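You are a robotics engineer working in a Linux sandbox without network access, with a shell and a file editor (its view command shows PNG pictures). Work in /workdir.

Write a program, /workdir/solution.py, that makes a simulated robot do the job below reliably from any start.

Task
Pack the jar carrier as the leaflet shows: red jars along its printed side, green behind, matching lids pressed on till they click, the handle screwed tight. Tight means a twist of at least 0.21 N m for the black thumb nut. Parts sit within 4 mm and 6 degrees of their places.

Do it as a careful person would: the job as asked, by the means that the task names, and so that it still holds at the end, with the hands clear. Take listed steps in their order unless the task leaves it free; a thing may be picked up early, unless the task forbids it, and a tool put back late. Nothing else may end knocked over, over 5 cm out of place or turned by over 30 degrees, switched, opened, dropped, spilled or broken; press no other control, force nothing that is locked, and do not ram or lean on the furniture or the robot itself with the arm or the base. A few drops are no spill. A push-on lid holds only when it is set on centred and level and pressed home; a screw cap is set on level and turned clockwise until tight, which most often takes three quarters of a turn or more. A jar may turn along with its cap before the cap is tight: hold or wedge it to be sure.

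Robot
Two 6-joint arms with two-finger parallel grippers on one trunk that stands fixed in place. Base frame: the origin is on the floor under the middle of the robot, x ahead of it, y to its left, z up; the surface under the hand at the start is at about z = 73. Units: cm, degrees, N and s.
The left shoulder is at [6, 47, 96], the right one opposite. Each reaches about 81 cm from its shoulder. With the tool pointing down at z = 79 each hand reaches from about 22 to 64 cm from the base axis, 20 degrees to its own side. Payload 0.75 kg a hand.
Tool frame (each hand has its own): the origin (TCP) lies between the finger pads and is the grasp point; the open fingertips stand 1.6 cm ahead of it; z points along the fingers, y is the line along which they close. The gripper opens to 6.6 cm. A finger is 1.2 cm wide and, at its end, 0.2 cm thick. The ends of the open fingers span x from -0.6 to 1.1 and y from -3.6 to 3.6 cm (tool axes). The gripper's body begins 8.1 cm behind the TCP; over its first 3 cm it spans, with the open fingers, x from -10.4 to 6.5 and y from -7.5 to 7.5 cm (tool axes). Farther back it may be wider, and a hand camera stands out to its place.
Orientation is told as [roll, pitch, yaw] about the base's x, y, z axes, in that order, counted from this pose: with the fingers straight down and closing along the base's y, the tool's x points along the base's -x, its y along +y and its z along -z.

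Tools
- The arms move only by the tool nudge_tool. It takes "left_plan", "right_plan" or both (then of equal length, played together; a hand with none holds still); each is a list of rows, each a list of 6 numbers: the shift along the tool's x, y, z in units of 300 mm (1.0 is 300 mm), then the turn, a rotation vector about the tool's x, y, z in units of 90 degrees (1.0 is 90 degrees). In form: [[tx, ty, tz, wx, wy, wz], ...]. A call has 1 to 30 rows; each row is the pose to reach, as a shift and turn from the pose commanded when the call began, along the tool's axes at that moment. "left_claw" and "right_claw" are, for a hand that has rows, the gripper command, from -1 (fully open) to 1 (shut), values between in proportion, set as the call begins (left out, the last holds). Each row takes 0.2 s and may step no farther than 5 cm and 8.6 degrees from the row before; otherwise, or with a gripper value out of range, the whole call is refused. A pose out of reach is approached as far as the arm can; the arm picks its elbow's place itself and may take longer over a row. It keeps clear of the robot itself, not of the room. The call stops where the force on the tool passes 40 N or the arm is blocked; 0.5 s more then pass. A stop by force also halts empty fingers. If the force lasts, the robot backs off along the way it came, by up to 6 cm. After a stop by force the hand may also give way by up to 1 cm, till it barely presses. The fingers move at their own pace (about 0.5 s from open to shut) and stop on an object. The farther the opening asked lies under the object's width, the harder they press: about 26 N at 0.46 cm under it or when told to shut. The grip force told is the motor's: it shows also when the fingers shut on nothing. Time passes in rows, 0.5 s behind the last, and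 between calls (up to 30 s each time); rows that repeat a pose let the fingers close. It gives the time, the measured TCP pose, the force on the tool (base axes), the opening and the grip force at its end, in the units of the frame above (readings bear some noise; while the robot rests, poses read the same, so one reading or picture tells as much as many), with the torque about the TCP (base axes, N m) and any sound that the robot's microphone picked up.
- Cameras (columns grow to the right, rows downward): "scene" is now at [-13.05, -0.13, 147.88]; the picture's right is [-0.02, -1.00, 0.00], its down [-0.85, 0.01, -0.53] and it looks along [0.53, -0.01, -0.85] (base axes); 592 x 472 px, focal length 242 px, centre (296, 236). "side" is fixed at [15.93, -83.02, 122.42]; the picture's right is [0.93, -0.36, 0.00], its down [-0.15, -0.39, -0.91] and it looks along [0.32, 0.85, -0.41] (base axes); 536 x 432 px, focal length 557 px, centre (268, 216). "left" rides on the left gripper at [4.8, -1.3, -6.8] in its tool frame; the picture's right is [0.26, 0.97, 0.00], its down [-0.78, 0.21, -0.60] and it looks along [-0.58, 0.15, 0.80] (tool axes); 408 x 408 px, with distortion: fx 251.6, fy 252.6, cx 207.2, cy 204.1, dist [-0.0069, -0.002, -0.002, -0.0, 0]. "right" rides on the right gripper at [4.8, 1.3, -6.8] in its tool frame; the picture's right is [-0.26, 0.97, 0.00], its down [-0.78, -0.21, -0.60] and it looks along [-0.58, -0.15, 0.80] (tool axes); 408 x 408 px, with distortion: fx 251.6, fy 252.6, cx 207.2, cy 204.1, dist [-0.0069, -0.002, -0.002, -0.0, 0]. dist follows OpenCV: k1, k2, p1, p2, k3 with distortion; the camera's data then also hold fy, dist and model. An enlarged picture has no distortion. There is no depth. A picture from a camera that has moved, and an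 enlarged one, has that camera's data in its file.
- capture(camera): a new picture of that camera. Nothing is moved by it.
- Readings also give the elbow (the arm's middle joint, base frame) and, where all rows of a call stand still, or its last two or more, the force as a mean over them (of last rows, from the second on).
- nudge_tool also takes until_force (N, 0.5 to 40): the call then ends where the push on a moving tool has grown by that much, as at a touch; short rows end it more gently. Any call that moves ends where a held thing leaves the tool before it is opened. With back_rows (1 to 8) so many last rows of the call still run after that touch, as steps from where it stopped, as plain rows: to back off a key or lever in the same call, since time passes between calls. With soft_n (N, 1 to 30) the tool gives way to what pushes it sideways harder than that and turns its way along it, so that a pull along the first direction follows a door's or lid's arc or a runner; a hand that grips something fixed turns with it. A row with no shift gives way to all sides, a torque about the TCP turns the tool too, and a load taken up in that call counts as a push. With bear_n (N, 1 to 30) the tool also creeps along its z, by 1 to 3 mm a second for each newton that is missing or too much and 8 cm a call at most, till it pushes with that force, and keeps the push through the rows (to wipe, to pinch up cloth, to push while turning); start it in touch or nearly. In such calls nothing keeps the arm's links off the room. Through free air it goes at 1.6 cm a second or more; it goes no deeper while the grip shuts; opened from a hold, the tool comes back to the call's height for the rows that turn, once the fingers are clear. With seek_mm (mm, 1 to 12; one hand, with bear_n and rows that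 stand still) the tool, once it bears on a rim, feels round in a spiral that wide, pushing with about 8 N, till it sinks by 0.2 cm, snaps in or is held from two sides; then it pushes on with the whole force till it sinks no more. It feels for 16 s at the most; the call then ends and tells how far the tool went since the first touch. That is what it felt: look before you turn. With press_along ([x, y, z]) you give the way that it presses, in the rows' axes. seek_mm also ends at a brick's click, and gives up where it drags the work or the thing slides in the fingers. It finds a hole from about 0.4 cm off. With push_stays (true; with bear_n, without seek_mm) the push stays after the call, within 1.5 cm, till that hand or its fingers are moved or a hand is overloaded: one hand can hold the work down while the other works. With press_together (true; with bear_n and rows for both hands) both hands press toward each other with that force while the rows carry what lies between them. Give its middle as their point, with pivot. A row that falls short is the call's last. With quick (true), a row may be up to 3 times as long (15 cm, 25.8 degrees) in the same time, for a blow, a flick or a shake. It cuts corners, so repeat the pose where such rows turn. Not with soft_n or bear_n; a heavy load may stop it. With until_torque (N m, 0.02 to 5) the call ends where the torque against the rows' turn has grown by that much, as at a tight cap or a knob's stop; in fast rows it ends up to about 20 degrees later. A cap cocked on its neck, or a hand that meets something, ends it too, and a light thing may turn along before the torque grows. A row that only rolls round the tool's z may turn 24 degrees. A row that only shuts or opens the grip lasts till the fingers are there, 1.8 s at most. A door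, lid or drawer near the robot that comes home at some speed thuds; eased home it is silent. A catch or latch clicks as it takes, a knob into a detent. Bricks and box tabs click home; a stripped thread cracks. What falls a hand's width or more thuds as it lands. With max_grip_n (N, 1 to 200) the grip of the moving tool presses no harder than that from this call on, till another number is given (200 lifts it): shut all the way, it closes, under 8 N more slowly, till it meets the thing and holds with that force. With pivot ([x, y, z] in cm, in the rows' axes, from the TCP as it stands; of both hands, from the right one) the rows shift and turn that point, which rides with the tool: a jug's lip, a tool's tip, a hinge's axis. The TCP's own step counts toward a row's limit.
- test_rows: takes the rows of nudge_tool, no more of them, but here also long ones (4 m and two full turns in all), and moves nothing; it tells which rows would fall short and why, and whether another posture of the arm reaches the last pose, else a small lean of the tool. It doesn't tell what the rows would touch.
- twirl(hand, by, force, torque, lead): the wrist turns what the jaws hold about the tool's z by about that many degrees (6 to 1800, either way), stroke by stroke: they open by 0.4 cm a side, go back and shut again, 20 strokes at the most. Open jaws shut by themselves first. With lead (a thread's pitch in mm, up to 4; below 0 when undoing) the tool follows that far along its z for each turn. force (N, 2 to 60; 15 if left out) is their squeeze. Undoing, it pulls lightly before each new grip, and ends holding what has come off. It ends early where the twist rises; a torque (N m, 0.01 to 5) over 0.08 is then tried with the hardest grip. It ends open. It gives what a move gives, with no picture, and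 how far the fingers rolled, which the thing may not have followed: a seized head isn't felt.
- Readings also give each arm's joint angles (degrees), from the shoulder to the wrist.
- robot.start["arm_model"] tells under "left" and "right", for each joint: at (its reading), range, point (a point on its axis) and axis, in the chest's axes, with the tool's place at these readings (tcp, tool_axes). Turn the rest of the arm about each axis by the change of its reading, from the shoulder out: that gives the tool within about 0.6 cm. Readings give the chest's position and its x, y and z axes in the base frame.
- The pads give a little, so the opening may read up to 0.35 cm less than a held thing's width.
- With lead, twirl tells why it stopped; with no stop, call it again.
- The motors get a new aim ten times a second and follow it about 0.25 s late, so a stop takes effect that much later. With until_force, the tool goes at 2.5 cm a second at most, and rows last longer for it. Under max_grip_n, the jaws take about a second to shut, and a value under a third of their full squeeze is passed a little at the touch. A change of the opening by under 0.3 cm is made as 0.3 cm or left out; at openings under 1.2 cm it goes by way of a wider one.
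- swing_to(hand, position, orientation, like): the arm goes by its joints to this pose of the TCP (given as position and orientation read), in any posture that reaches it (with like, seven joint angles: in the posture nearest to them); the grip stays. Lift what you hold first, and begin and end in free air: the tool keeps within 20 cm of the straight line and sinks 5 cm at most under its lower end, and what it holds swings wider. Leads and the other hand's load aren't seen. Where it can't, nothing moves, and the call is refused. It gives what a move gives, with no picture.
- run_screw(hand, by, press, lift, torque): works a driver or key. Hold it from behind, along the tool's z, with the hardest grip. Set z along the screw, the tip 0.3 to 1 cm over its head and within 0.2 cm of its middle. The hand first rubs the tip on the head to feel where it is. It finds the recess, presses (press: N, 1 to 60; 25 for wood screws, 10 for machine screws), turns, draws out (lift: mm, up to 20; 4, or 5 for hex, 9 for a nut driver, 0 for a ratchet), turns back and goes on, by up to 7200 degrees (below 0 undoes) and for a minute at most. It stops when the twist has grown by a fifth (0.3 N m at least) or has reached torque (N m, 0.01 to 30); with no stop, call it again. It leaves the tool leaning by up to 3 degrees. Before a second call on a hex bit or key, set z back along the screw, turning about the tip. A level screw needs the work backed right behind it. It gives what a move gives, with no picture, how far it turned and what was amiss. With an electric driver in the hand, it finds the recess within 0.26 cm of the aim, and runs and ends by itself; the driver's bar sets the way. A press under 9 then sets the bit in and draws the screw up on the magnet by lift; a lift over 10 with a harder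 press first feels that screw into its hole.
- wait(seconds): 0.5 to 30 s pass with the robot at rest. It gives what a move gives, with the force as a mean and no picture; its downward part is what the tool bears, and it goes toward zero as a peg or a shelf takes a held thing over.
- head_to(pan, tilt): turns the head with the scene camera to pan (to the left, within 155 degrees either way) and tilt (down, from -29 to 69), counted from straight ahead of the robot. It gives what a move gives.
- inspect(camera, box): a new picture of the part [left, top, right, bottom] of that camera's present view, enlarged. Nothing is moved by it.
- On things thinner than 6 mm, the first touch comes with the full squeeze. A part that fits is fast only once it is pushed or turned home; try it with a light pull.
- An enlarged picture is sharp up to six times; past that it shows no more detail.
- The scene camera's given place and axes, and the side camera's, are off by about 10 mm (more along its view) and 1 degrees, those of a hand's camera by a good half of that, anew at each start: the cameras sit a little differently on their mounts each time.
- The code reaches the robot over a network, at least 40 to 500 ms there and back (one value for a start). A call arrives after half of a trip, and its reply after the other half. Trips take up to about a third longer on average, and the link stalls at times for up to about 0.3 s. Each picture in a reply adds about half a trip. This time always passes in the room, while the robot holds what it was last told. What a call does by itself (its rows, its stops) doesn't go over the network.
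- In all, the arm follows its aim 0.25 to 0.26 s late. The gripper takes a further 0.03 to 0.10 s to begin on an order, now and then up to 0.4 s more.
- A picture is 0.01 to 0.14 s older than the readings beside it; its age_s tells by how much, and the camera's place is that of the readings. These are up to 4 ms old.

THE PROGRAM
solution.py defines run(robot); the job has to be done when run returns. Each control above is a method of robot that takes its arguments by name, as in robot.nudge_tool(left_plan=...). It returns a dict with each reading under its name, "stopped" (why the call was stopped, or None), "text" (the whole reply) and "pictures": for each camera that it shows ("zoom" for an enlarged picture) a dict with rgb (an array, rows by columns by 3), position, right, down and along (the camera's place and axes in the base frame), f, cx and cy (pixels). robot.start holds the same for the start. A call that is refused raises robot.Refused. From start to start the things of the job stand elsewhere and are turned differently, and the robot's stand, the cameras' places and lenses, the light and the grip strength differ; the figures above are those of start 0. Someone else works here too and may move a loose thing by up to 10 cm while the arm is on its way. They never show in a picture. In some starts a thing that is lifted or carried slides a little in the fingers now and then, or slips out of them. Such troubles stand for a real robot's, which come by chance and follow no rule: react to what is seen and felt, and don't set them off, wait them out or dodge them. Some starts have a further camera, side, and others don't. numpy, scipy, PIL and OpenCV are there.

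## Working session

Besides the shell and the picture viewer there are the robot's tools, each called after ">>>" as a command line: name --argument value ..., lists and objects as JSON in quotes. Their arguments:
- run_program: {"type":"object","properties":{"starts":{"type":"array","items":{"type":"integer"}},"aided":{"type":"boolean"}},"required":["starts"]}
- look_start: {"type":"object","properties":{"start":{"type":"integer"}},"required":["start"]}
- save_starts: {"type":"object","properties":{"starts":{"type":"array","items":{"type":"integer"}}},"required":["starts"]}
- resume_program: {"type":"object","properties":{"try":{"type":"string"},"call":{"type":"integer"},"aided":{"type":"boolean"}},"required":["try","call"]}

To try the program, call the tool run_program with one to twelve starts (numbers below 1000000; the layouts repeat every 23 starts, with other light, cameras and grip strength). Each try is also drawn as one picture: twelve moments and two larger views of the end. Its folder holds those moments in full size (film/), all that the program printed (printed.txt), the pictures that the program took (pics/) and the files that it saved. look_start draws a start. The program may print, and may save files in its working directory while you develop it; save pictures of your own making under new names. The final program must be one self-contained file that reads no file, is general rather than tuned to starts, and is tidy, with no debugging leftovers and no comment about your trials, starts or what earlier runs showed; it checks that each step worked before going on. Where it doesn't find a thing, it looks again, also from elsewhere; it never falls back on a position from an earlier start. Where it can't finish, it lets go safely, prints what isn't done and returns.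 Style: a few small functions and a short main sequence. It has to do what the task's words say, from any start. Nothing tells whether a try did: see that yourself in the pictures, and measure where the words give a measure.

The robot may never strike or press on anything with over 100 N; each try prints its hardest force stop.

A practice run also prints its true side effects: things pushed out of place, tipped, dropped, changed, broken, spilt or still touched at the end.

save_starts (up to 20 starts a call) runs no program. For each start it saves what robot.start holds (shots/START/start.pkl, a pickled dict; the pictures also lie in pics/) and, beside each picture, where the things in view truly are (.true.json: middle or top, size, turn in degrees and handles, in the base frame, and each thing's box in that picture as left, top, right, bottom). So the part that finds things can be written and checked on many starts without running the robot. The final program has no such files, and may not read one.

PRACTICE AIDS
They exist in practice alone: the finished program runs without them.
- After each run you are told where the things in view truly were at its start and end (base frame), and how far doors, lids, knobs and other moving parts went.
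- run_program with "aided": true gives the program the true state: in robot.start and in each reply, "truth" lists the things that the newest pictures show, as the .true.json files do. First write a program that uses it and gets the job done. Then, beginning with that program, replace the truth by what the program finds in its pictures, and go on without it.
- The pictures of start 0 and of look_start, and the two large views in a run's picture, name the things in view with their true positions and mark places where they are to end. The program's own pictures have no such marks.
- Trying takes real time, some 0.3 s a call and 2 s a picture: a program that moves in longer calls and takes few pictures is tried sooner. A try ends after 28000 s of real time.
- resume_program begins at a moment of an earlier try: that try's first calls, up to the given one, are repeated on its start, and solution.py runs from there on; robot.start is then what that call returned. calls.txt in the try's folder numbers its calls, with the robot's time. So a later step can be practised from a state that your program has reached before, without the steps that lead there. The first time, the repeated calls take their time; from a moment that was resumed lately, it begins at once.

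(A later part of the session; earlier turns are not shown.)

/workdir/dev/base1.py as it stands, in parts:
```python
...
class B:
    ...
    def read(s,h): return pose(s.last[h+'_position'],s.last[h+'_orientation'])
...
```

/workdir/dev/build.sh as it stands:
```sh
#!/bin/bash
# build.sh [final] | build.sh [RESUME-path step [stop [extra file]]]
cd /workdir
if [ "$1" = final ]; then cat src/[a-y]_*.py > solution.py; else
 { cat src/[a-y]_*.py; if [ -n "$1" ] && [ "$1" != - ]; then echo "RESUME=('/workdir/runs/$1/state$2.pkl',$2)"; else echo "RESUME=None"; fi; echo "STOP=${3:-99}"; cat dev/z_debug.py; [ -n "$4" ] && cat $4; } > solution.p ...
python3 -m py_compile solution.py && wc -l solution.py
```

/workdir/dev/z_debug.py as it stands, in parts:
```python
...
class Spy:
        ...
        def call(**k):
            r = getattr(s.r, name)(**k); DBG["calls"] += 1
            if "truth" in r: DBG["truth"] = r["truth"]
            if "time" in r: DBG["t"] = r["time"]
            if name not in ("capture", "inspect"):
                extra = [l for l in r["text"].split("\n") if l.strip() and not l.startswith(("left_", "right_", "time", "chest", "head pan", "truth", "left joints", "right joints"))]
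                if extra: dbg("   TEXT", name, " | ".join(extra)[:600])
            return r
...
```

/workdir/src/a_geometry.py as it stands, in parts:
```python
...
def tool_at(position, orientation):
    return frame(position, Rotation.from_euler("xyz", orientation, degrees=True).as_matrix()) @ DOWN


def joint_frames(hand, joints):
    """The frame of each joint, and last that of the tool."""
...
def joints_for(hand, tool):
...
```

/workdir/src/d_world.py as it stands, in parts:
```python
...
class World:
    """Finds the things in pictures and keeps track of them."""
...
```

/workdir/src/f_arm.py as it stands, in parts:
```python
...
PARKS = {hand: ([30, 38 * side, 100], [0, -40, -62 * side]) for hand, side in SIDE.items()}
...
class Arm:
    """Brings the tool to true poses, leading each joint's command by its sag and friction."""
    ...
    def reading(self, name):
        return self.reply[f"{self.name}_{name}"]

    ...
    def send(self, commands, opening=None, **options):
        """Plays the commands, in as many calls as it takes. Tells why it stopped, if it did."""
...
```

>>> run_program --starts '[10,9]' --aided true

```text
start 10: the program ran to its end; ended at 319 s after 212 calls; force stops 0; side effects: none; picture: runs/009_start10/film.png
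truly, at the start (base frame, cm): jar carrier middle [54.3, -1.5, 80.5], turned -91.0 degrees; long divider middle [45.0, -28.3, 75.4], turned -91.0 degrees; short divider middle [38.0, -28.1, 75.4], turned -91.0 degrees; short divider middle [41.5, -28.2, 75.4], turned -91.0 degrees; smooth paste jar middle [40.0, 3.4, 76.4], turned -57.0 degrees; smooth paste jar middle [50.4, 16.6, 76.4], turned 114.0 degrees; smooth paste jar middle [60.5, 14.6, 76.4], turned -95.0 degrees; crunchy paste jar middle [39.9, 23.9, 76.4], turned -95.0 degrees; crunchy paste jar middle [50.4, 25.7, 76.4], turned -91.0 degrees; crunchy paste jar middle [63.1, 25.2, 76.4], turned 177.0 degrees; carrier handle middle [53.0, 31.5, 73.8], turned 0.0 degrees; red jar lid middle [55.5, -17.5, 73.7], turned -91.0 degrees; red jar lid middle [51.9, -27.2, 73.7], turned -92.0 degrees; red jar lid middle [51.9, -35.7, 73.7], turned -100.0 degrees; green jar lid middle [62.5, -18.3, 73.7], turned -90.0 degrees; green jar lid middle [60.6, -26.9, 73.7], turned -88.0 degrees
truly, at the end (base frame, cm): jar carrier middle [44.3, -0.2, 80.5], turned -91.0 degrees; long divider middle [44.3, -0.1, 77.5], turned -91.0 degrees; short divider middle [44.3, -3.3, 76.7], turned -180.0 degrees; short divider middle [44.4, 3.1, 78.0], turned 179.0 degrees; smooth paste jar middle [41.1, 17.1, 76.4], turned -102.0 degrees; smooth paste jar middle [50.4, 16.6, 76.4], turned 114.0 degrees; smooth paste jar middle [60.5, 14.6, 76.4], turned -95.0 degrees; crunchy paste jar middle [39.9, 23.9, 76.4], turned -95.0 degrees; crunchy paste jar middle [50.4, 25.7, 76.4], turned -91.0 degrees; crunchy paste jar middle [63.1, 25.2, 76.4], turned 177.0 degrees; carrier handle middle [53.0, 31.5, 73.8], turned 0.0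 degrees; red jar lid middle [55.5, -17.5, 73.7], turned -91.0 degrees; red jar lid middle [51.9, -27.2, 73.7], turned -92.0 degrees; red jar lid middle [51.9, -35.7, 73.7], turned -100.0 degrees; green jar lid middle [62.5, -18.3, 73.7], turned -90.0 degrees; green jar lid middle [60.6, -26.9, 73.7], turned -88.0 degrees
~~~~^^^^^^^^^^^^
  File "solution.py", line 1499, in run
    packer.pack(step)
    ~~~~~~~~~~~^^^^^^
  File "solution.py", line 1535, in new
    r = old(self, *a, **k)
  File "solution.py", line 1480, in pack
    self.set_aside(thing, goal, step.hand)
    ~~~~~~~~~~~~~~^^^^^^^^^^^^^^^^^^^^^^^^
  File "solution.py", line 1535, in new
    r = old(self, *a, **k)
  File "solution.py", line 1422, in set_aside
    raise Trouble(f"no room for the {thing}")
<run_path>.Trouble: no room for the green jar

calls 212 sim 318.4 real 379

start 9: the program ran to its end; ended at 309 s after 205 calls; force stops 0; side effects: none; picture: runs/009_start9/film.png
truly, at the start (base frame, cm): jar carrier middle [52.0, 5.2, 80.5], turned -90.0 degrees; long divider middle [42.6, -22.9, 75.4], turned -98.0 degrees; short divider middle [35.6, -21.9, 75.4], turned -98.0 degrees; short divider middle [39.1, -22.4, 75.4], turned -98.0 degrees; smooth paste jar middle [38.3, 22.0, 76.4], turned -118.0 degrees; smooth paste jar middle [53.6, 21.5, 76.4], turned -80.0 degrees; smooth paste jar middle [60.8, 20.8, 76.4], turned -92.0 degrees; crunchy paste jar middle [43.9, 30.7, 76.4], turned -104.0 degrees; crunchy paste jar middle [52.8, 30.9, 76.4], turned -97.0 degrees; crunchy paste jar middle [63.1, 29.1, 76.4], turned -94.0 degrees; carrier handle middle [53.0, 36.5, 73.8], turned 0.0 degrees; red jar lid middle [50.5, -12.6, 73.7], turned -76.0 degrees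; red jar lid middle [55.6, -21.1, 73.7], turned -90.0 degrees; red jar lid middle [51.6, -31.6, 73.7], turned -69.0 degrees; green jar lid middle [61.7, -12.7, 73.7], turned -110.0 degrees; green jar lid middle [62.5, -21.4, 73.7], turned -91.0 degrees
truly, at the end (base frame, cm): jar carrier middle [44.7, 3.7, 80.5], turned -85.0 degrees; long divider middle [44.7, 3.7, 77.5], turned -85.0 degrees; short divider middle [45.0, 0.5, 76.7], turned -162.0 degrees; short divider middle [44.4, 6.9, 78.1], turned -172.0 degrees; smooth paste jar middle [38.3, 22.0, 76.4], turned -118.0 degrees; smooth paste jar middle [53.6, 21.5, 76.4], turned -80.0 degrees; smooth paste jar middle [60.8, 20.8, 76.4], turned -92.0 degrees; crunchy paste jar middle [43.9, 30.7, 76.4], turned -104.0 degrees; crunchy paste jar middle [52.8, 30.9, 76.4], turned -97.0 degrees; crunchy paste jar middle [63.1, 29.1, 76.4], turned -94.0 degrees; carrier handle middle [53.0, 36.5, 73.8], turned 0.0 degrees; red jar lid middle [50.5, -12.6, 73.7], turned -76.0 degrees; red jar lid middle [55.6, -21.1, 73.7], turned -90.0 degrees; red jar lid middle [51.6, -31.6, 73.7], turned -69.0 degrees; green jar lid middle [61.7, -12.7, 73.7], turned -110.0 degrees; green jar lid middle [62.5, -21.4, 73.7], turned -91.0 degrees
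~~~~^^^^^^^^^^^^
  File "solution.py", line 1499, in run
    packer.pack(step)
    ~~~~~~~~~~~^^^^^^
  File "solution.py", line 1535, in new
    r = old(self, *a, **k)
  File "solution.py", line 1480, in pack
    self.set_aside(thing, goal, step.hand)
    ~~~~~~~~~~~~~~^^^^^^^^^^^^^^^^^^^^^^^^
  File "solution.py", line 1535, in new
    r = old(self, *a, **k)
  File "solution.py", line 1422, in set_aside
    raise Trouble(f"no room for the {thing}")
<run_path>.Trouble: no room for the green jar

calls 205 sim 308.4 real 382
```

```bash
cd /workdir; cut -c1-230 runs/009_start10/log.txt | head -95; ls runs/009_start10 | head -8; ls runs/009_start10/pics | head -5
```

```text
   7    6.5   look#1 scene mean 0.93 n20 red jar 0.91 d[ 0.18  0.03 -0.2 ]; red jar 0.90 d[ 0.08 -0.01 -0.13]; green jar 0.90 d[ 0.21  0.07 -0.22] 
   8    6.5   look#2 left mean 0.86 n15  
   9    6.5   look#3 right mean 0.92 n19  
   9    6.5 SET_ASIDE red jar
   9    6.5 PICK red jar left at [39.77  3.68] cost 0.0 lean 0 tcp [0.15 0.   4.6 ]
  10   25.9  move l [10] to [39.88  3.57 82.95] lean 0 err [-0.13 -0.12  0.25] 0.6 dq [-0.22 -0.28  0.04  0.11  0.08  0.33] drag [-1  1 -1  1  1 -1] F [-3.5, 5.0, 0.6] w 6.61
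  11   25.9   look#4 scene mean 0.91 n8 red jar 0.91 d[-0.01  0.01  0.  ] 
  12   25.9   look#5 left mean 0.94 n7 red jar 0.94 d[ 0.96  0.79 -0.11] 
  13   28.6  move l [2] to [39.99  3.16 82.95] lean 0 err [0.22 0.13 0.04] 0.8 dq [ 0.23 -0.08  0.08  0.09 -0.15 -0.58] drag [ 1  1 -1  1  1  1] F [-4.4, 4.0, 0.2] w 6.61
  14   29.7  move l [1] to [39.99  3.16 82.95] lean 0 err [ 0.05 -0.17 -0.02] 0.2 dq [-0.06  0.28 -0.51 -0.02  0.06  0.06] drag [-1  1 -1 -1  1  1] F [-0.7, -0.6, 0.8] w 6.61
  15   30.8  move l [1] to [39.99  3.16 82.95] lean 0 err [-0.05  0.11 -0.31] 0.3 dq [ 0.04  0.22  0.19 -0.05 -0.07  0.08] drag [ 1 -1  1 -1 -1 -1] F [3.5, -3.9, 0.5] w 6.61
  16   31.9  move l [1] to [39.99  3.16 82.95] lean 0 err [-0.08 -0.05 -0.14] 0.2 dq [-0.05  0.19 -0.09 -0.14  0.03  0.01] drag [-1 -1 -1  1  1 -1] F [3.2, -3.5, -1.6] w 6.61
  17   32.9  move l [1] to [39.99  3.16 82.95] lean 0 err [-0.13  0.15 -0.11] 0.7 dq [-0.06  0.15 -0.07  0.14  0.57 -0.07] drag [ 1 -1  1  1  1 -1] F [0.6, -0.8, -1.5] w 6.61
  18   35.5  move l [8] to [39.99  3.16 78.1 ] lean 0 err [ 0.13 -0.02  0.56] 0.3 dq [ 0.05 -0.5  -0.14  0.12  0.39 -0.09] drag [ 1  1  1 -1 -1  1] F [0.3, -0.8, 1.3] w 6.61
  19   35.5   look#6 left mean 0.92 n5 red jar 0.84 d[ 0.04 -0.02  0.03] 
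  20   37.6  move l [2] to [40.01  3.18 77.61] lean 0 err [-0.13 -0.13 -0.01] 0.2 dq [-0.22 -0.04  0.11  0.09 -0.21 -0.14] drag [-1  1  1 -1 -1  1] F [1.3, -0.8, 0.4] w 6.61
  21   38.7  move l [1] to [40.01  3.18 77.61] lean 0 err [ 0.13  0.11 -0.09] 0.1 dq [ 0.19  0.09 -0.   -0.03 -0.05  0.31] drag [ 1  1 -1 -1  1  1] F [-2.4, 1.9, 0.9] w 6.61
  22   39.8  move l [1] to [40.01  3.18 77.61] lean 0 err [-0.09 -0.02 -0.04] 0.3 dq [-0.08  0.07 -0.06 -0.04  0.13  0.15] drag [-1 -1 -1 -1  1 -1] F [0.9, -0.8, -0.3] w 6.61
  23   40.9  move l [1] to [40.01  3.18 77.61] lean 0 err [ 0.04  0.08 -0.01] 0.2 dq [ 0.1   0.03 -0.04 -0.04  0.16 -0.07] drag [ 1 -1  1  1 -1 -1] F [1.7, -1.8, -0.1] w 6.61
  24   42.4  grip l (0,) w 4.86 f 29.7 F [1.4, -1.2, 0.5]
  24   42.4 PUT_ON_TABLE [41. 17. 73.]
  25   45.5  move l [1, 9] to [41.   16.88 79.59] lean 0 err [-0.04  0.08 -0.27] 0.6 dq [-0.01  0.37 -0.06  0.18  0.05 -0.65] drag [ 1 -1  1  1 -1  1] F [3.3, -3.1, -2.5] w 4.86
  26   45.5   look#7 left mean 0.82 n4 red jar 0.86 d[0.   0.06 0.1 ] tilt 0.2 
  27   47.4  move l [1] to [40.99 16.81 79.5 ] lean 0 err [-0.31  0.02 -0.11] 0.5 dq [-0.24  0.    0.27 -0.01  0.2   0.02] drag [-1 -1  1  1 -1  1] F [1.9, -0.3, -2.5] w 4.86
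  28   48.5  move l [1] to [40.99 16.81 79.5 ] lean 0 err [0.09 0.03 0.07] 0.4 dq [ 0.15 -0.13  0.1  -0.13 -0.2   0.48] drag [ 1 -1 -1  1 -1  1] F [-0.1, 0.1, -2.4] w 4.86
  29   49.6  move l [1] to [40.99 16.81 79.5 ] lean 0 err [ 0.02 -0.09  0.07] 0.4 dq [-0.11 -0.14  0.12  0.13 -0.3  -0.43] drag [-1  1 -1  1  1 -1] F [-1.9, 1.0, -1.2] w 4.86
  30   50.7  move l [1] to [40.99 16.81 79.5 ] lean 0 err [ 0.02 -0.1   0.12] 0.3 dq [-0.1  -0.15  0.    0.05 -0.11 -0.37] drag [ 1  1 -1 -1  1  1] F [-2.9, 1.3, -0.6] w 4.86
  31   51.8  move l [1] to [40.99 16.81 79.5 ] lean 0 err [ 0.11 -0.06  0.14] 0.4 dq [ 0.01 -0.11 -0.12  0.05 -0.03  0.25] drag [ 1  1 -1 -1  1  1] F [-1.9, 1.9, -1.8] w 4.86
  32   51.8   look#8 left mean 0.81 n5 red jar 0.84 d[-0. -0.  0.] tilt 0.2 
  33   53.3  move l [1] to [40.99 16.81 79.49] lean 0 err [ 0.03 -0.03  0.07] 0.4 dq [-0.03 -0.08 -0.03  0.06 -0.    0.31] drag [-1 -1  1  1 -1 -1] F [1.8, -1.7, -2.2] w 4.86
  34   54.4  move l [1] to [40.99 16.81 79.49] lean 0 err [-0.01 -0.    0.03] 0.2 dq [-0.04 -0.03 -0.02  0.08  0.09 -0.22] drag [-1  1  1 -1 -1 -1] F [0.9, -1.1, -0.7] w 4.86
  35   56.5  move l [6] to [40.99 16.81 77.39] lean 0 err [-0.07 -0.03  0.24] 0.1 dq [-0.09 -0.35  0.1  -0.01  0.23 -0.22] drag [-1  1  1 -1 -1  1] F [0.2, 1.2, 5.7] w 4.86
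  35   56.5 RELEASE
  36   58.0  grip l (5.86,) w 5.89 f 0.1 F [-2.0, 1.3, 1.5]
  37   60.3  move l [7] to [40.7  16.82 82.65] lean 1 err [-0.16  0.08 -0.28] 0.6 dq [-0.01  0.33  0.05 -0.12  0.2   0.1 ] drag [-1 -1 -1 -1  1  1] F [0.3, 0.2, -1.9] w 5.89
  38   60.3   look#9 scene mean 0.90 n4 red jar 0.89 d[ 0.06 -0.06 -0.  ] 
  39   60.3   look#10 left mean 0.86 n6 red jar 0.87 d[ 0.01 -0.02  0.03] 
  39   60.3 PULL [43. -1. 73.]
  40   64.3  move l [8] to [ 30.  38. 100.] lean 40 err [-0.03 -0.15  0.48] 1.1 dq [-0.7  -0.99 -0.31  0.47 -0.22 -0.75] drag [ 1 -1  1 -1  1  1] F [1.8, -0.6, 1.4] w 5.89
  41   67.9  move r [10, 2] to [47.22 -6.55 80.9 ] lean 8 err [0.04 0.16 0.44] 0.4 dq [ 0.12 -0.38 -0.1  -0.09  0.03  0.28] drag [ 1  1  1  1 -1 -1] F [0.1, 0.7, 0.8] w 2.24
  42   67.9   look#11 scene mean 0.95 n9 carrier 0.86 d[0.   0.02 0.  ] 
  43   67.9   look#12 right mean 0.78 n4 carrier 0.83 d[ 0.5  -0.34 -0.28] 
  44   70.4  move r [2] to [47.29 -6.4  80.9 ] lean 8 err [ 0.06 -0.23 -0.25] 0.4 dq [-0.09  0.04  0.37 -0.37 -0.26 -0.11] drag [-1  1 -1 -1  1 -1] F [-4.6, -3.9, 1.0] w 2.24
  45   71.5  move r [1] to [47.29 -6.4  80.9 ] lean 8 err [ 0.    0.02 -0.  ] 0.2 dq [ 0.01  0.13 -0.25 -0.01  0.22 -0.12] drag [ 1 -1 -1  1  1  1] F [-0.4, -1.4, -1.5] w 2.24
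  46   73.6  move r [6] to [47.29 -6.4  77.87] lean 8 err [0.03 0.07 0.12] 0.2 dq [ 0.04 -0.06 -0.13 -0.03  0.06  0.22] drag [ 1  1  1  1 -1 -1] F [1.4, 0.7, 1.6] w 2.24
  47   73.6   look#13 right mean 0.54 n5 carrier 0.81 d[-0.    0.   -0.03] LOW red jar:0.25 green jar:0.17
  48   76.9  move r [2] to [47.3  -6.39 77.37] lean 8 err [-0.04 -0.2  -0.2 ] 0.6 dq [-0.14  0.23 -0.09  0.04  0.41  0.03] drag [-1  1  1 -1 -1 -1] F [-2.3, -2.9, 1.7] w 2.24
  49   78.0  move r [1] to [47.3  -6.39 77.37] lean 8 err [ 0.05 -0.02 -0.19] 0.1 dq [-0.04  0.18  0.05 -0.   -0.3  -0.04] drag [ 1 -1  1 -1 -1 -1] F [2.3, 1.9, -1.6] w 2.24
  50   79.1  move r [1] to [47.3  -6.39 77.37] lean 8 err [ 0.02 -0.02 -0.17] 0.1 dq [-0.05  0.17  0.02  0.09 -0.19 -0.18] drag [ 1 -1 -1 -1  1 -1] F [1.4, -0.2, -0.6] w 2.24
  51   80.2  move r [1] to [47.3  -6.39 77.37] lean 8 err [-0.01  0.02 -0.08] 0.2 dq [ 0.    0.21 -0.27  0.07  0.2  -0.11] drag [ 1 -1 -1 -1  1  1] F [0.1, -0.8, -2.5] w 2.24
  52   81.7  grip r (0,) w 0.76 f 30.7 F [0.7, 0.0, 0.1]
  53   87.2  move r [23] to [36.11 -5.78 77.35] lean 8 err [ 0.39 -0.17 -0.06] 0.7 dq [-0.44  0.22 -0.31 -0.09  0.09  0.29] drag [ 1 -1  1 -1 -1  1] F [4.3, 3.2, 0.0] w 0.76
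  54   88.7  grip r (2.2,) w 2.17 f 0.0 F [2.4, 1.8, -2.3]
  55   91.0  move r [7] to [36.08 -5.7  81.6 ] lean 8 err [-0.12  0.05  0.11] 0.5 dq [ 0.19 -0.33  0.39 -0.11 -0.36 -0.15] drag [ 1 -1 -1 -1  1  1] F [-0.7, -0.5, -2.7] w 2.17
  56   91.0   look#14 scene mean 0.94 n7 carrier 0.86 d[-0.18 -0.04 -0.  ] 
  57   91.0   look#15 right mean 0.68 n7 carrier 0.84 d[ 0.06  0.08 -0.04] LOW red jar:0.27 green jar:0.42
  57   91.0 STEP 0  long divider
  57   91.0 PICK long divider right at [ 44.65 -28.33] cost 4.3 lean 15 tcp [-0.    0.89  3.51]
  58   95.9  move r [2, 6, 3] to [ 44.68 -27.42  80.59] lean 15 err [ 0.35 -0.14  0.66] 1.0 dq [-0.21 -0.89 -0.03 -0.41 -0.09  0.36] drag [-1  1  1  1 -1 -1] F [0.4, 0.0, 1.7] w 1.86
  59   95.9   look#16 scene mean 0.94 n10 long divider 0.94 d[-0.    0.01 -0.  ] 
  60   95.9   look#17 right mean 0.85 n12 long divider 0.87 d[-0.09  0.01  0.09] 
  61   98.3  move r [1] to [ 44.67 -27.4   80.59] lean 15 err [-0.08  0.18 -0.08] 0.4 dq [ 0.13  0.1   0.07  0.51 -0.15 -0.51] drag [ 1  1  1  1  1 -1] F [0.4, -1.4, 1.4] w 1.86
  62   99.4  move r [1] to [ 44.67 -27.4   80.59] lean 15 err [-0.09 -0.03 -0.14] 0.5 dq [ 0.15  0.17 -0.03 -0.5   0.08  0.34] drag [-1 -1 -1 -1  1  1] F [-1.2, 0.5, -1.5] w 1.86
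  63  100.5  move r [1] to [ 44.67 -27.4   80.59] lean 15 err [-0.   -0.01 -0.04] 0.4 dq [-0.07  0.17 -0.22  0.05  0.35  0.16] drag [-1 -1 -1  1 -1 -1] F [0.2, 0.5, -1.2] w 1.86
  64  102.4  move r [5] to [ 44.67 -27.4   77.6 ] lean 15 err [0.28 0.09 0.23] 0.5 dq [-0.07 -0.12 -0.33  0.18 -0.01 -0.09] drag [ 1  1  1  1 -1 -1] F [1.3, 0.8, 1.4] w 1.86
  65  102.4   look#18 right mean 0.76 n7 long divider 0.85 d[-0.01 -0.04  0.04] 
  66  104.2  move r [2] to [ 44.67 -27.44  77.09] lean 15 err [-0.01 -0.17 -0.11] 0.6 dq [-0.01  0.12 -0.07 -0.77  0.12  0.28] drag [-1  1  1 -1 -1 -1] F [0.1, -0.3, 0.0] w 1.86
  67  105.3  move r [1] to [ 44.67 -27.44  77.09] lean 15 err [-0.05  0.03 -0.09] 0.3 dq [-0.07  0.1   0.11  0.56 -0.1  -0.45] drag [-1 -1  1  1 -1 -1] F [1.8, 0.8, -2.2] w 1.86
  68  106.4  move r [1] to [ 44.67 -27.44  77.09] lean 15 err [-0.05 -0.06 -0.07] 0.3 dq [-0.03  0.1  -0.04 -0.12  0.18  0.15] drag [ 1 -1 -1 -1  1  1] F [-1.3, -0.1, -1.9] w 1.86
  69  107.5  move r [1] to [ 44.67 -27.44  77.09] lean 15 err [-0.02 -0.01 -0.02] 0.2 dq [ 0.03  0.05 -0.08 -0.19  0.15  0.28] drag [ 1 -1 -1  1 -1 -1] F [0.0, -0.2, -2.1] w 1.86
  70  109.2  grip r (0,) w 0.38 f 30.0 F [-0.7, 0.3, -0.1]
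  70  109.2 INSERT carrier [ 0.   -0.01  0.6 ]
  71  114.6  move r [7, 11, 2] to [43.3  -0.41 90.29] lean 15 err [-0.11  0.16  0.19] 0.3 dq [ 0.14 -0.   -0.34  0.14  0.22 -0.07] drag [ 1  1  1  1 -1 -1] F [0.8, 0.3, 2.2] w 0.38
  72  114.6   look#19 scene mean 0.90 n9 long divider 0.94 d[-0.11 -0.13  0.02] tilt 0.3; carrier 0.88 d[-0.02 -0.01  0.01] 
  73  114.6   look#20 right mean 0.89 n3 long divider -1.00 d[ 0.01  0.02 -0.05] tilt 0.5; carrier 0.85 d[ 0.07  0.03 -0.07] 
  74  117.0  move r [1] to [43.3  -0.29 90.33] lean 15 err [ 0.07 -0.17 -0.11] 0.1 dq [-0.22 -0.23  0.66  0.2  -0.39 -0.35] drag [-1  1 -1 -1  1  1] F [-4.8, -5.4, -1.1] w 0.38
  75  118.1  move r [1] to [43.3  -0.29 90.33] lean 15 err [ 0.03 -0.01 -0.03] 0.0 dq [-0.03  0.09 -0.12 -0.01  0.06 -0.06] drag [ 1  1 -1 -1  1  1] F [-4.4, -5.8, -1.5] w 0.38
  76  118.1   look#21 right mean 0.89 n3 long divider -1.00 d[-0.   -0.02 -0.02] tilt 0.3; carrier 0.87 d[-0.02  0.02 -0.01] 
  77  120.0  move r [1] to [43.28 -0.26 90.35] lean 15 err [ 0.07  0.04 -0.24] 0.2 dq [ 0.02  0.49 -0.49 -0.15  0.15  0.02] drag [-1 -1  1  1 -1 -1] F [2.9, 4.9, 0.1] w 0.38
  78  121.1  move r [1] to [43.28 -0.26 90.35] lean 15 err [ 0.01 -0.02 -0.29] 0.3 dq [ 0.02  0.36 -0.17 -0.13  0.11 -0.01] drag [-1 -1  1  1 -1 -1] F [3.7, 5.4, -0.4] w 0.38
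  79  122.2  move r [1] to [43.28 -0.26 90.35] lean 15 err [-0.08 -0.09 -0.18] 0.2 dq [-0.07 -0.27  0.85  0.25 -0.52 -0.24] drag [-1 -1  1  1 -1 -1] F [4.4, 5.3, 0.0] w 0.38
  80  123.3  move r [1] to [43.28 -0.26 90.35] lean 15 err [ 0.03 -0.11  0.21] 0.0 dq [-0.09 -0.25  0.07 -0.    0.2  -0.11] drag [ 1  1 -1 -1  1  1] F [-3.4, -4.3, -1.2] w 0.38
  81  124.4  move r [1] to [43.28 -0.26 90.35] lean 15 err [-0.09  0.14  0.41] 0.3 dq [ 0.17 -0.22 -0.33 -0.08  0.26  0.13] drag [ 1  1 -1 -1 -1  1] F [-3.5, -4.8, -1.0] w 0.38
  82  126.3  move r [5] to [43.28 -0.26 88.85] lean 15 err [0.02 0.19 0.6 ] 0.7 dq [ 0.1  -0.46 -0.2  -0.   -0.08  0.21] drag [-1  1  1  1 -1 -1] F [0.6, 0.5, 0.9] w 0.38
  83  126.3   look#22 right mean 0.87 n3 long divider -1.00 d[-0.    0.01 -0.02] tilt 1.1; carrier 0.81 d[-0.01  0.01  0.  ] 
  84  128.2  move r [1] to [43.27 -0.25 88.86] lean 14 err [ 0.1  -0.14 -0.11] 0.4 dq [-0.18  0.24 -0.29  0.04  0.4  -0.06] drag [-1  1 -1 -1  1 -1] F [-4.3, -4.8, -0.8] w 0.38
  85  129.3  move r [1] to [43.27 -0.25 88.86] lean 14 err [ 0.01 -0.03 -0.45] 0.3 dq [ 0.01  0.34  0.2  -0.12 -0.31  0.03] drag [ 1 -1  1 -1 -1  1] F [4.8, 4.8, 1.0] w 0.38
  86  130.4  move r [1] to [43.27 -0.25 88.86] lean 14 err [-0.1   0.06 -0.07] 0.4 dq [ 0.1   0.32 -0.51 -0.    0.53  0.15] drag [ 1 -1 -1  1  1  1] F [0.3, 0.3, -1.5] w 0.38
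  87  131.5  move r [1] to [43.27 -0.25 88.86] lean 14 err [ 0.06 -0.05 -0.12] 0.2 dq [-0.08 -0.16  0.56  0.03 -0.6  -0.17] drag [-1 -1  1  1 -1 -1] F [5.0, 5.2, -1.2] w 0.38
  88  132.6  move r [1] to [43.27 -0.25 88.86] lean 14 err [-0.03  0.06  0.25] 0.1 dq [ 0.03 -0.01 -0.46  0.06  0.46  0.  ] drag [ 1  1 -1  1  1  1] F [-2.9, -3.8, -1.2] w 0.38
  89  132.6   look#23 right mean 0.91 n3 long divider -1.00 d[-0.   -0.01  0.  ] tilt 0.2; carrier 0.87 d[ 0.05  0.   -0.  ] 
  90  134.5  move r [1] to [43.29 -0.27 88.87] lean 15 err [ 0.19 -0.04 -0.02] 0.1 dq [-0.16  0.16 -0.26 -0.01 -0.   -0.14] drag [-1 -1  1  1 -1 -1] F [5.0, 5.3, 1.0] w 0.38
  91  135.6  move r [1] to [43.29 -0.27 88.87] lean 15 err [-0.17 -0.01 -0.21] 0.1 dq [ 0.13 -0.23  0.83 -0.02 -0.57 -0.03] drag [ 1 -1  1  1 -1  1] F [4.7, 6.0, -0.7] w 0.38
  92  136.7  move r [1] to [43.29 -0.27 88.87] lean 15 err [ 0.02 -0.1   0.18] 0.4 dq [-0.13 -0.22  0.09  0.13  0.18  0.23] drag [-1  1 -1  1  1  1] F [-2.8, -4.9, -1.1] w 0.38
  93  137.9  move r [1] to [43.29 -0.27 88.87] lean 15 err [0.08 0.08 0.33] 0.5 dq [ 0.05 -0.13 -0.35 -0.18  0.11 -0.13] drag [ 1  1 -1 -1 -1 -1] F [-3.4, -4.3, -0.3] w 0.38
calls.txt
film
film.png
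log.txt
o001_scene.jpg
o001_scene.pkl
o002_left.jpg
o002_left.pkl
000_left.json
000_left.png
000_right.json
000_right.png
000_scene.json
```

```bash
cd /workdir; cat > dev/x_sysid.py <<'E'
def run(robot):
    out=[]; name="right"; w=World(robot.start); arm=Arm(robot,w.hands[name]); robot.swing_to(hand="left",position=PARKS["left"][0],orientation=PARKS["left"][1])
    def rec(tag):
        out.append(dict(tag=tag,t=arm.reply["time"],qc=joints_for(name,arm.command),q=arm.hand.angles.copy(),qr=np.array(arm.reading("joint angles"))[[0,1,3,4,5,6]],F=arm.reading("contact_force"),p=arm.hand.read[:3,3].copy()))
    for pi,(p,o) in enumerate((([43,0,93],[0,-15,90]),([45,-22,90],[0,-10,30]))):
        arm.call("swing_to",hand=name,position=p,orientation=o); arm.command=tool_at(p,o); rec((pi,"swing",0)); arm.call("wait",seconds=2); rec((pi,"swing",2))
        q0=joints_for(name,arm.command)
        for j in range(6):
            amp=(0.25,0.4,0.4,0.25,0.25,0.25)[j]
            for k in (4,5,6,5,4,3,2,1,0,-1,-2,-1,0,1,2,3,0):
                q=q0.copy(); q[j]+=k*amp
                arm.send([joint_frames(name,q)[-1]]); rec((pi,j,0))
                if k in (6,-2,3): 
                    arm.call("wait",seconds=0.5); rec((pi,j,1)); arm.call("wait",seconds=3); rec((pi,j,2))
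    pickle.dump(out,open("sysid.pkl","wb"))
E
dev/build.sh - 0 99 dev/x_sysid.py
```

```text
1610 solution.py
```

>>> run_program --starts '[10,3]'

```text
start 10: the program ran to its end; ended at 430 s after 305 calls; force stops 0; side effects: none; picture: runs/010_start10/film.png
truly, at the start (base frame, cm): jar carrier middle [54.3, -1.5, 80.5], turned -91.0 degrees; long divider middle [45.0, -28.3, 75.4], turned -91.0 degrees; short divider middle [38.0, -28.1, 75.4], turned -91.0 degrees; short divider middle [41.5, -28.2, 75.4], turned -91.0 degrees; smooth paste jar middle [40.0, 3.4, 76.4], turned -57.0 degrees; smooth paste jar middle [50.4, 16.6, 76.4], turned 114.0 degrees; smooth paste jar middle [60.5, 14.6, 76.4], turned -95.0 degrees; crunchy paste jar middle [39.9, 23.9, 76.4], turned -95.0 degrees; crunchy paste jar middle [50.4, 25.7, 76.4], turned -91.0 degrees; crunchy paste jar middle [63.1, 25.2, 76.4], turned 177.0 degrees; carrier handle middle [53.0, 31.5, 73.8], turned 0.0 degrees; red jar lid middle [55.5, -17.5, 73.7], turned -91.0 degrees; red jar lid middle [51.9, -27.2, 73.7], turned -92.0 degrees; red jar lid middle [51.9, -35.7, 73.7], turned -100.0 degrees; green jar lid middle [62.5, -18.3, 73.7], turned -90.0 degrees; green jar lid middle [60.6, -26.9, 73.7], turned -88.0 degrees
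truly, at the end (base frame, cm): jar carrier middle [54.3, -1.5, 80.5], turned -91.0 degrees; long divider middle [45.0, -28.3, 75.4], turned -91.0 degrees; short divider middle [38.0, -28.1, 75.4], turned -91.0 degrees; short divider middle [41.5, -28.2, 75.4], turned -91.0 degrees; smooth paste jar middle [40.0, 3.4, 76.4], turned -57.0 degrees; smooth paste jar middle [50.4, 16.6, 76.4], turned 114.0 degrees; smooth paste jar middle [60.5, 14.6, 76.4], turned -95.0 degrees; crunchy paste jar middle [39.9, 23.9, 76.4], turned -95.0 degrees; crunchy paste jar middle [50.4, 25.7, 76.4], turned -91.0 degrees; crunchy paste jar middle [63.1, 25.2, 76.4], turned 177.0 degrees; carrier handle middle [53.0, 31.5, 73.8], turned 0.0 degrees; red jar lid middle [55.5, -17.5, 73.7], turned -91.0 degrees; red jar lid middle [51.9, -27.2, 73.7], turned -92.0 degrees; red jar lid middle [51.9, -35.7, 73.7], turned -100.0 degrees; green jar lid middle [62.5, -18.3, 73.7], turned -90.0 degrees; green jar lid middle [60.6, -26.9, 73.7], turned -88.0 degrees

start 3: the program ran to its end; ended at 394 s after 305 calls; force stops 0; side effects: none; picture: runs/010_start3/film.png
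truly, at the start (base frame, cm): jar carrier middle [56.4, -6.3, 80.5], turned -93.0 degrees; long divider middle [43.7, -33.0, 75.4], turned -85.0 degrees; short divider middle [36.8, -33.6, 75.4], turned -85.0 degrees; short divider middle [40.3, -33.3, 75.4], turned -85.0 degrees; smooth paste jar middle [40.4, 11.9, 76.4], turned -96.0 degrees; smooth paste jar middle [41.1, 2.2, 76.4], turned 90.0 degrees; smooth paste jar middle [50.0, 10.5, 76.4], turned -105.0 degrees; crunchy paste jar middle [45.9, 19.4, 76.4], turned -95.0 degrees; crunchy paste jar middle [59.2, 11.0, 76.4], turned -58.0 degrees; crunchy paste jar middle [70.5, 19.0, 76.4], turned -98.0 degrees; carrier handle middle [48.0, 25.2, 73.8], turned 0.0 degrees; red jar lid middle [55.1, -22.9, 73.7], turned -76.0 degrees; red jar lid middle [50.7, -31.6, 73.7], turned -93.0 degrees; red jar lid middle [53.5, -39.1, 73.7], turned -88.0 degrees; green jar lid middle [62.5, -23.3, 73.7], turned -90.0 degrees; green jar lid middle [58.1, -31.2, 73.7], turned -97.0 degrees
truly, at the end (base frame, cm): jar carrier middle [56.4, -6.3, 80.5], turned -93.0 degrees; long divider middle [43.7, -33.0, 75.4], turned -85.0 degrees; short divider middle [36.8, -33.6, 75.4], turned -85.0 degrees; short divider middle [40.3, -33.3, 75.4], turned -85.0 degrees; smooth paste jar middle [40.4, 11.9, 76.4], turned -96.0 degrees; smooth paste jar middle [41.1, 2.2, 76.4], turned 90.0 degrees; smooth paste jar middle [50.0, 10.5, 76.4], turned -105.0 degrees; crunchy paste jar middle [45.9, 19.4, 76.4], turned -95.0 degrees; crunchy paste jar middle [59.2, 11.0, 76.4], turned -58.0 degrees; crunchy paste jar middle [70.5, 19.0, 76.4], turned -98.0 degrees; carrier handle middle [48.0, 25.2, 73.8], turned 0.0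 degrees; red jar lid middle [55.1, -22.9, 73.7], turned -76.0 degrees; red jar lid middle [50.7, -31.6, 73.7], turned -93.0 degrees; red jar lid middle [53.5, -39.1, 73.7], turned -88.0 degrees; green jar lid middle [62.5, -23.3, 73.7], turned -90.0 degrees; green jar lid middle [58.1, -31.2, 73.7], turned -97.0 degrees
```

```bash
cd /workdir; ls; ls src dev runs; wc -l src/*.py dev/*.py; cat dev/x_sysid.py; cat dev/build.sh
```

```text
__pycache__
dev
pics
runs
shots
solution.py
src
start0
dev:
base0.py
base1.py
build.sh
calib0.py
calib1.py
finger.py
kin0.py
layouts.py
lib.py
mont.py
par.sh
t_detect.py
t_ground.py
t_hand.py
t_plan.py
t_plan0.py
t_survey.py
tools.py
vis0.py
x_sysid.py
z_debug.py

runs:
002_start0
003_start0
004_start0
005_start0
005_start15
005_start5
006_start5
007_start0
007_start1
007_start2
007_start3
007_start4
007_start5
007_start6
007_start7
007_start8
007_start9
008_start10
008_start11
008_start12
008_start13
008_start14
008_start15
008_start16
008_start17
008_start18
008_start19
009_start10
009_start9
010_start10
010_start3

src:
a_geometry.py
b_shapes.py
c_vision.py
d_world.py
e_planning.py
f_arm.py
g_job.py
   116 src/a_geometry.py
   177 src/b_shapes.py
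   290 src/c_vision.py
   346 src/d_world.py
   250 src/e_planning.py
    95 src/f_arm.py
   225 src/g_job.py
    28 dev/base0.py
    37 dev/base1.py
    68 dev/calib0.py
    62 dev/calib1.py
    70 dev/finger.py
    33 dev/kin0.py
    25 dev/layouts.py
     3 dev/lib.py
    14 dev/mont.py
    30 dev/t_detect.py
    19 dev/t_ground.py
    15 dev/t_hand.py
    20 dev/t_plan.py
    23 dev/t_plan0.py
     9 dev/t_survey.py
    22 dev/tools.py
    93 dev/vis0.py
    15 dev/x_sysid.py
    94 dev/z_debug.py
  2179 total
def run(robot):
    out=[]; name="right"; w=World(robot.start); arm=Arm(robot,w.hands[name]); robot.swing_to(hand="left",position=PARKS["left"][0],orientation=PARKS["left"][1])
    def rec(tag):
        out.append(dict(tag=tag,t=arm.reply["time"],qc=joints_for(name,arm.command),q=arm.hand.angles.copy(),qr=np.array(arm.reading("joint angles"))[[0,1,3,4,5,6]],F=arm.reading("contact_force"),p=arm.hand.read[:3,3].copy()))
    for pi,(p,o) in enumerate((([43,0,93],[0,-15,90]),([45,-22,90],[0,-10,30]))):
        arm.call("swing_to",hand=name,position=p,orientation=o); arm.command=tool_at(p,o); rec((pi,"swing",0)); arm.call("wait",seconds=2); rec((pi,"swing",2))
        q0=joints_for(name,arm.command)
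        for j in range(6):
            amp=(0.25,0.4,0.4,0.25,0.25,0.25)[j]
            for k in (4,5,6,5,4,3,2,1,0,-1,-2,-1,0,1,2,3,0):
                q=q0.copy(); q[j]+=k*amp
                arm.send([joint_frames(name,q)[-1]]); rec((pi,j,0))
                if k in (6,-2,3): 
                    arm.call("wait",seconds=0.5); rec((pi,j,1)); arm.call("wait",seconds=3); rec((pi,j,2))
    pickle.dump(out,open("sysid.pkl","wb"))
#!/bin/bash
# build.sh [final] | build.sh [RESUME-path step [stop [extra file]]]
cd /workdir
if [ "$1" = final ]; then cat src/[a-y]_*.py > solution.py; else
 { cat src/[a-y]_*.py; if [ -n "$1" ] && [ "$1" != - ]; then echo "RESUME=('/workdir/runs/$1/state$2.pkl',$2)"; else echo "RESUME=None"; fi; echo "STOP=${3:-99}"; cat dev/z_debug.py; [ -n "$4" ] && cat $4; } > solution.py; fi
python3 -m py_compile solution.py && wc -l solution.py
```

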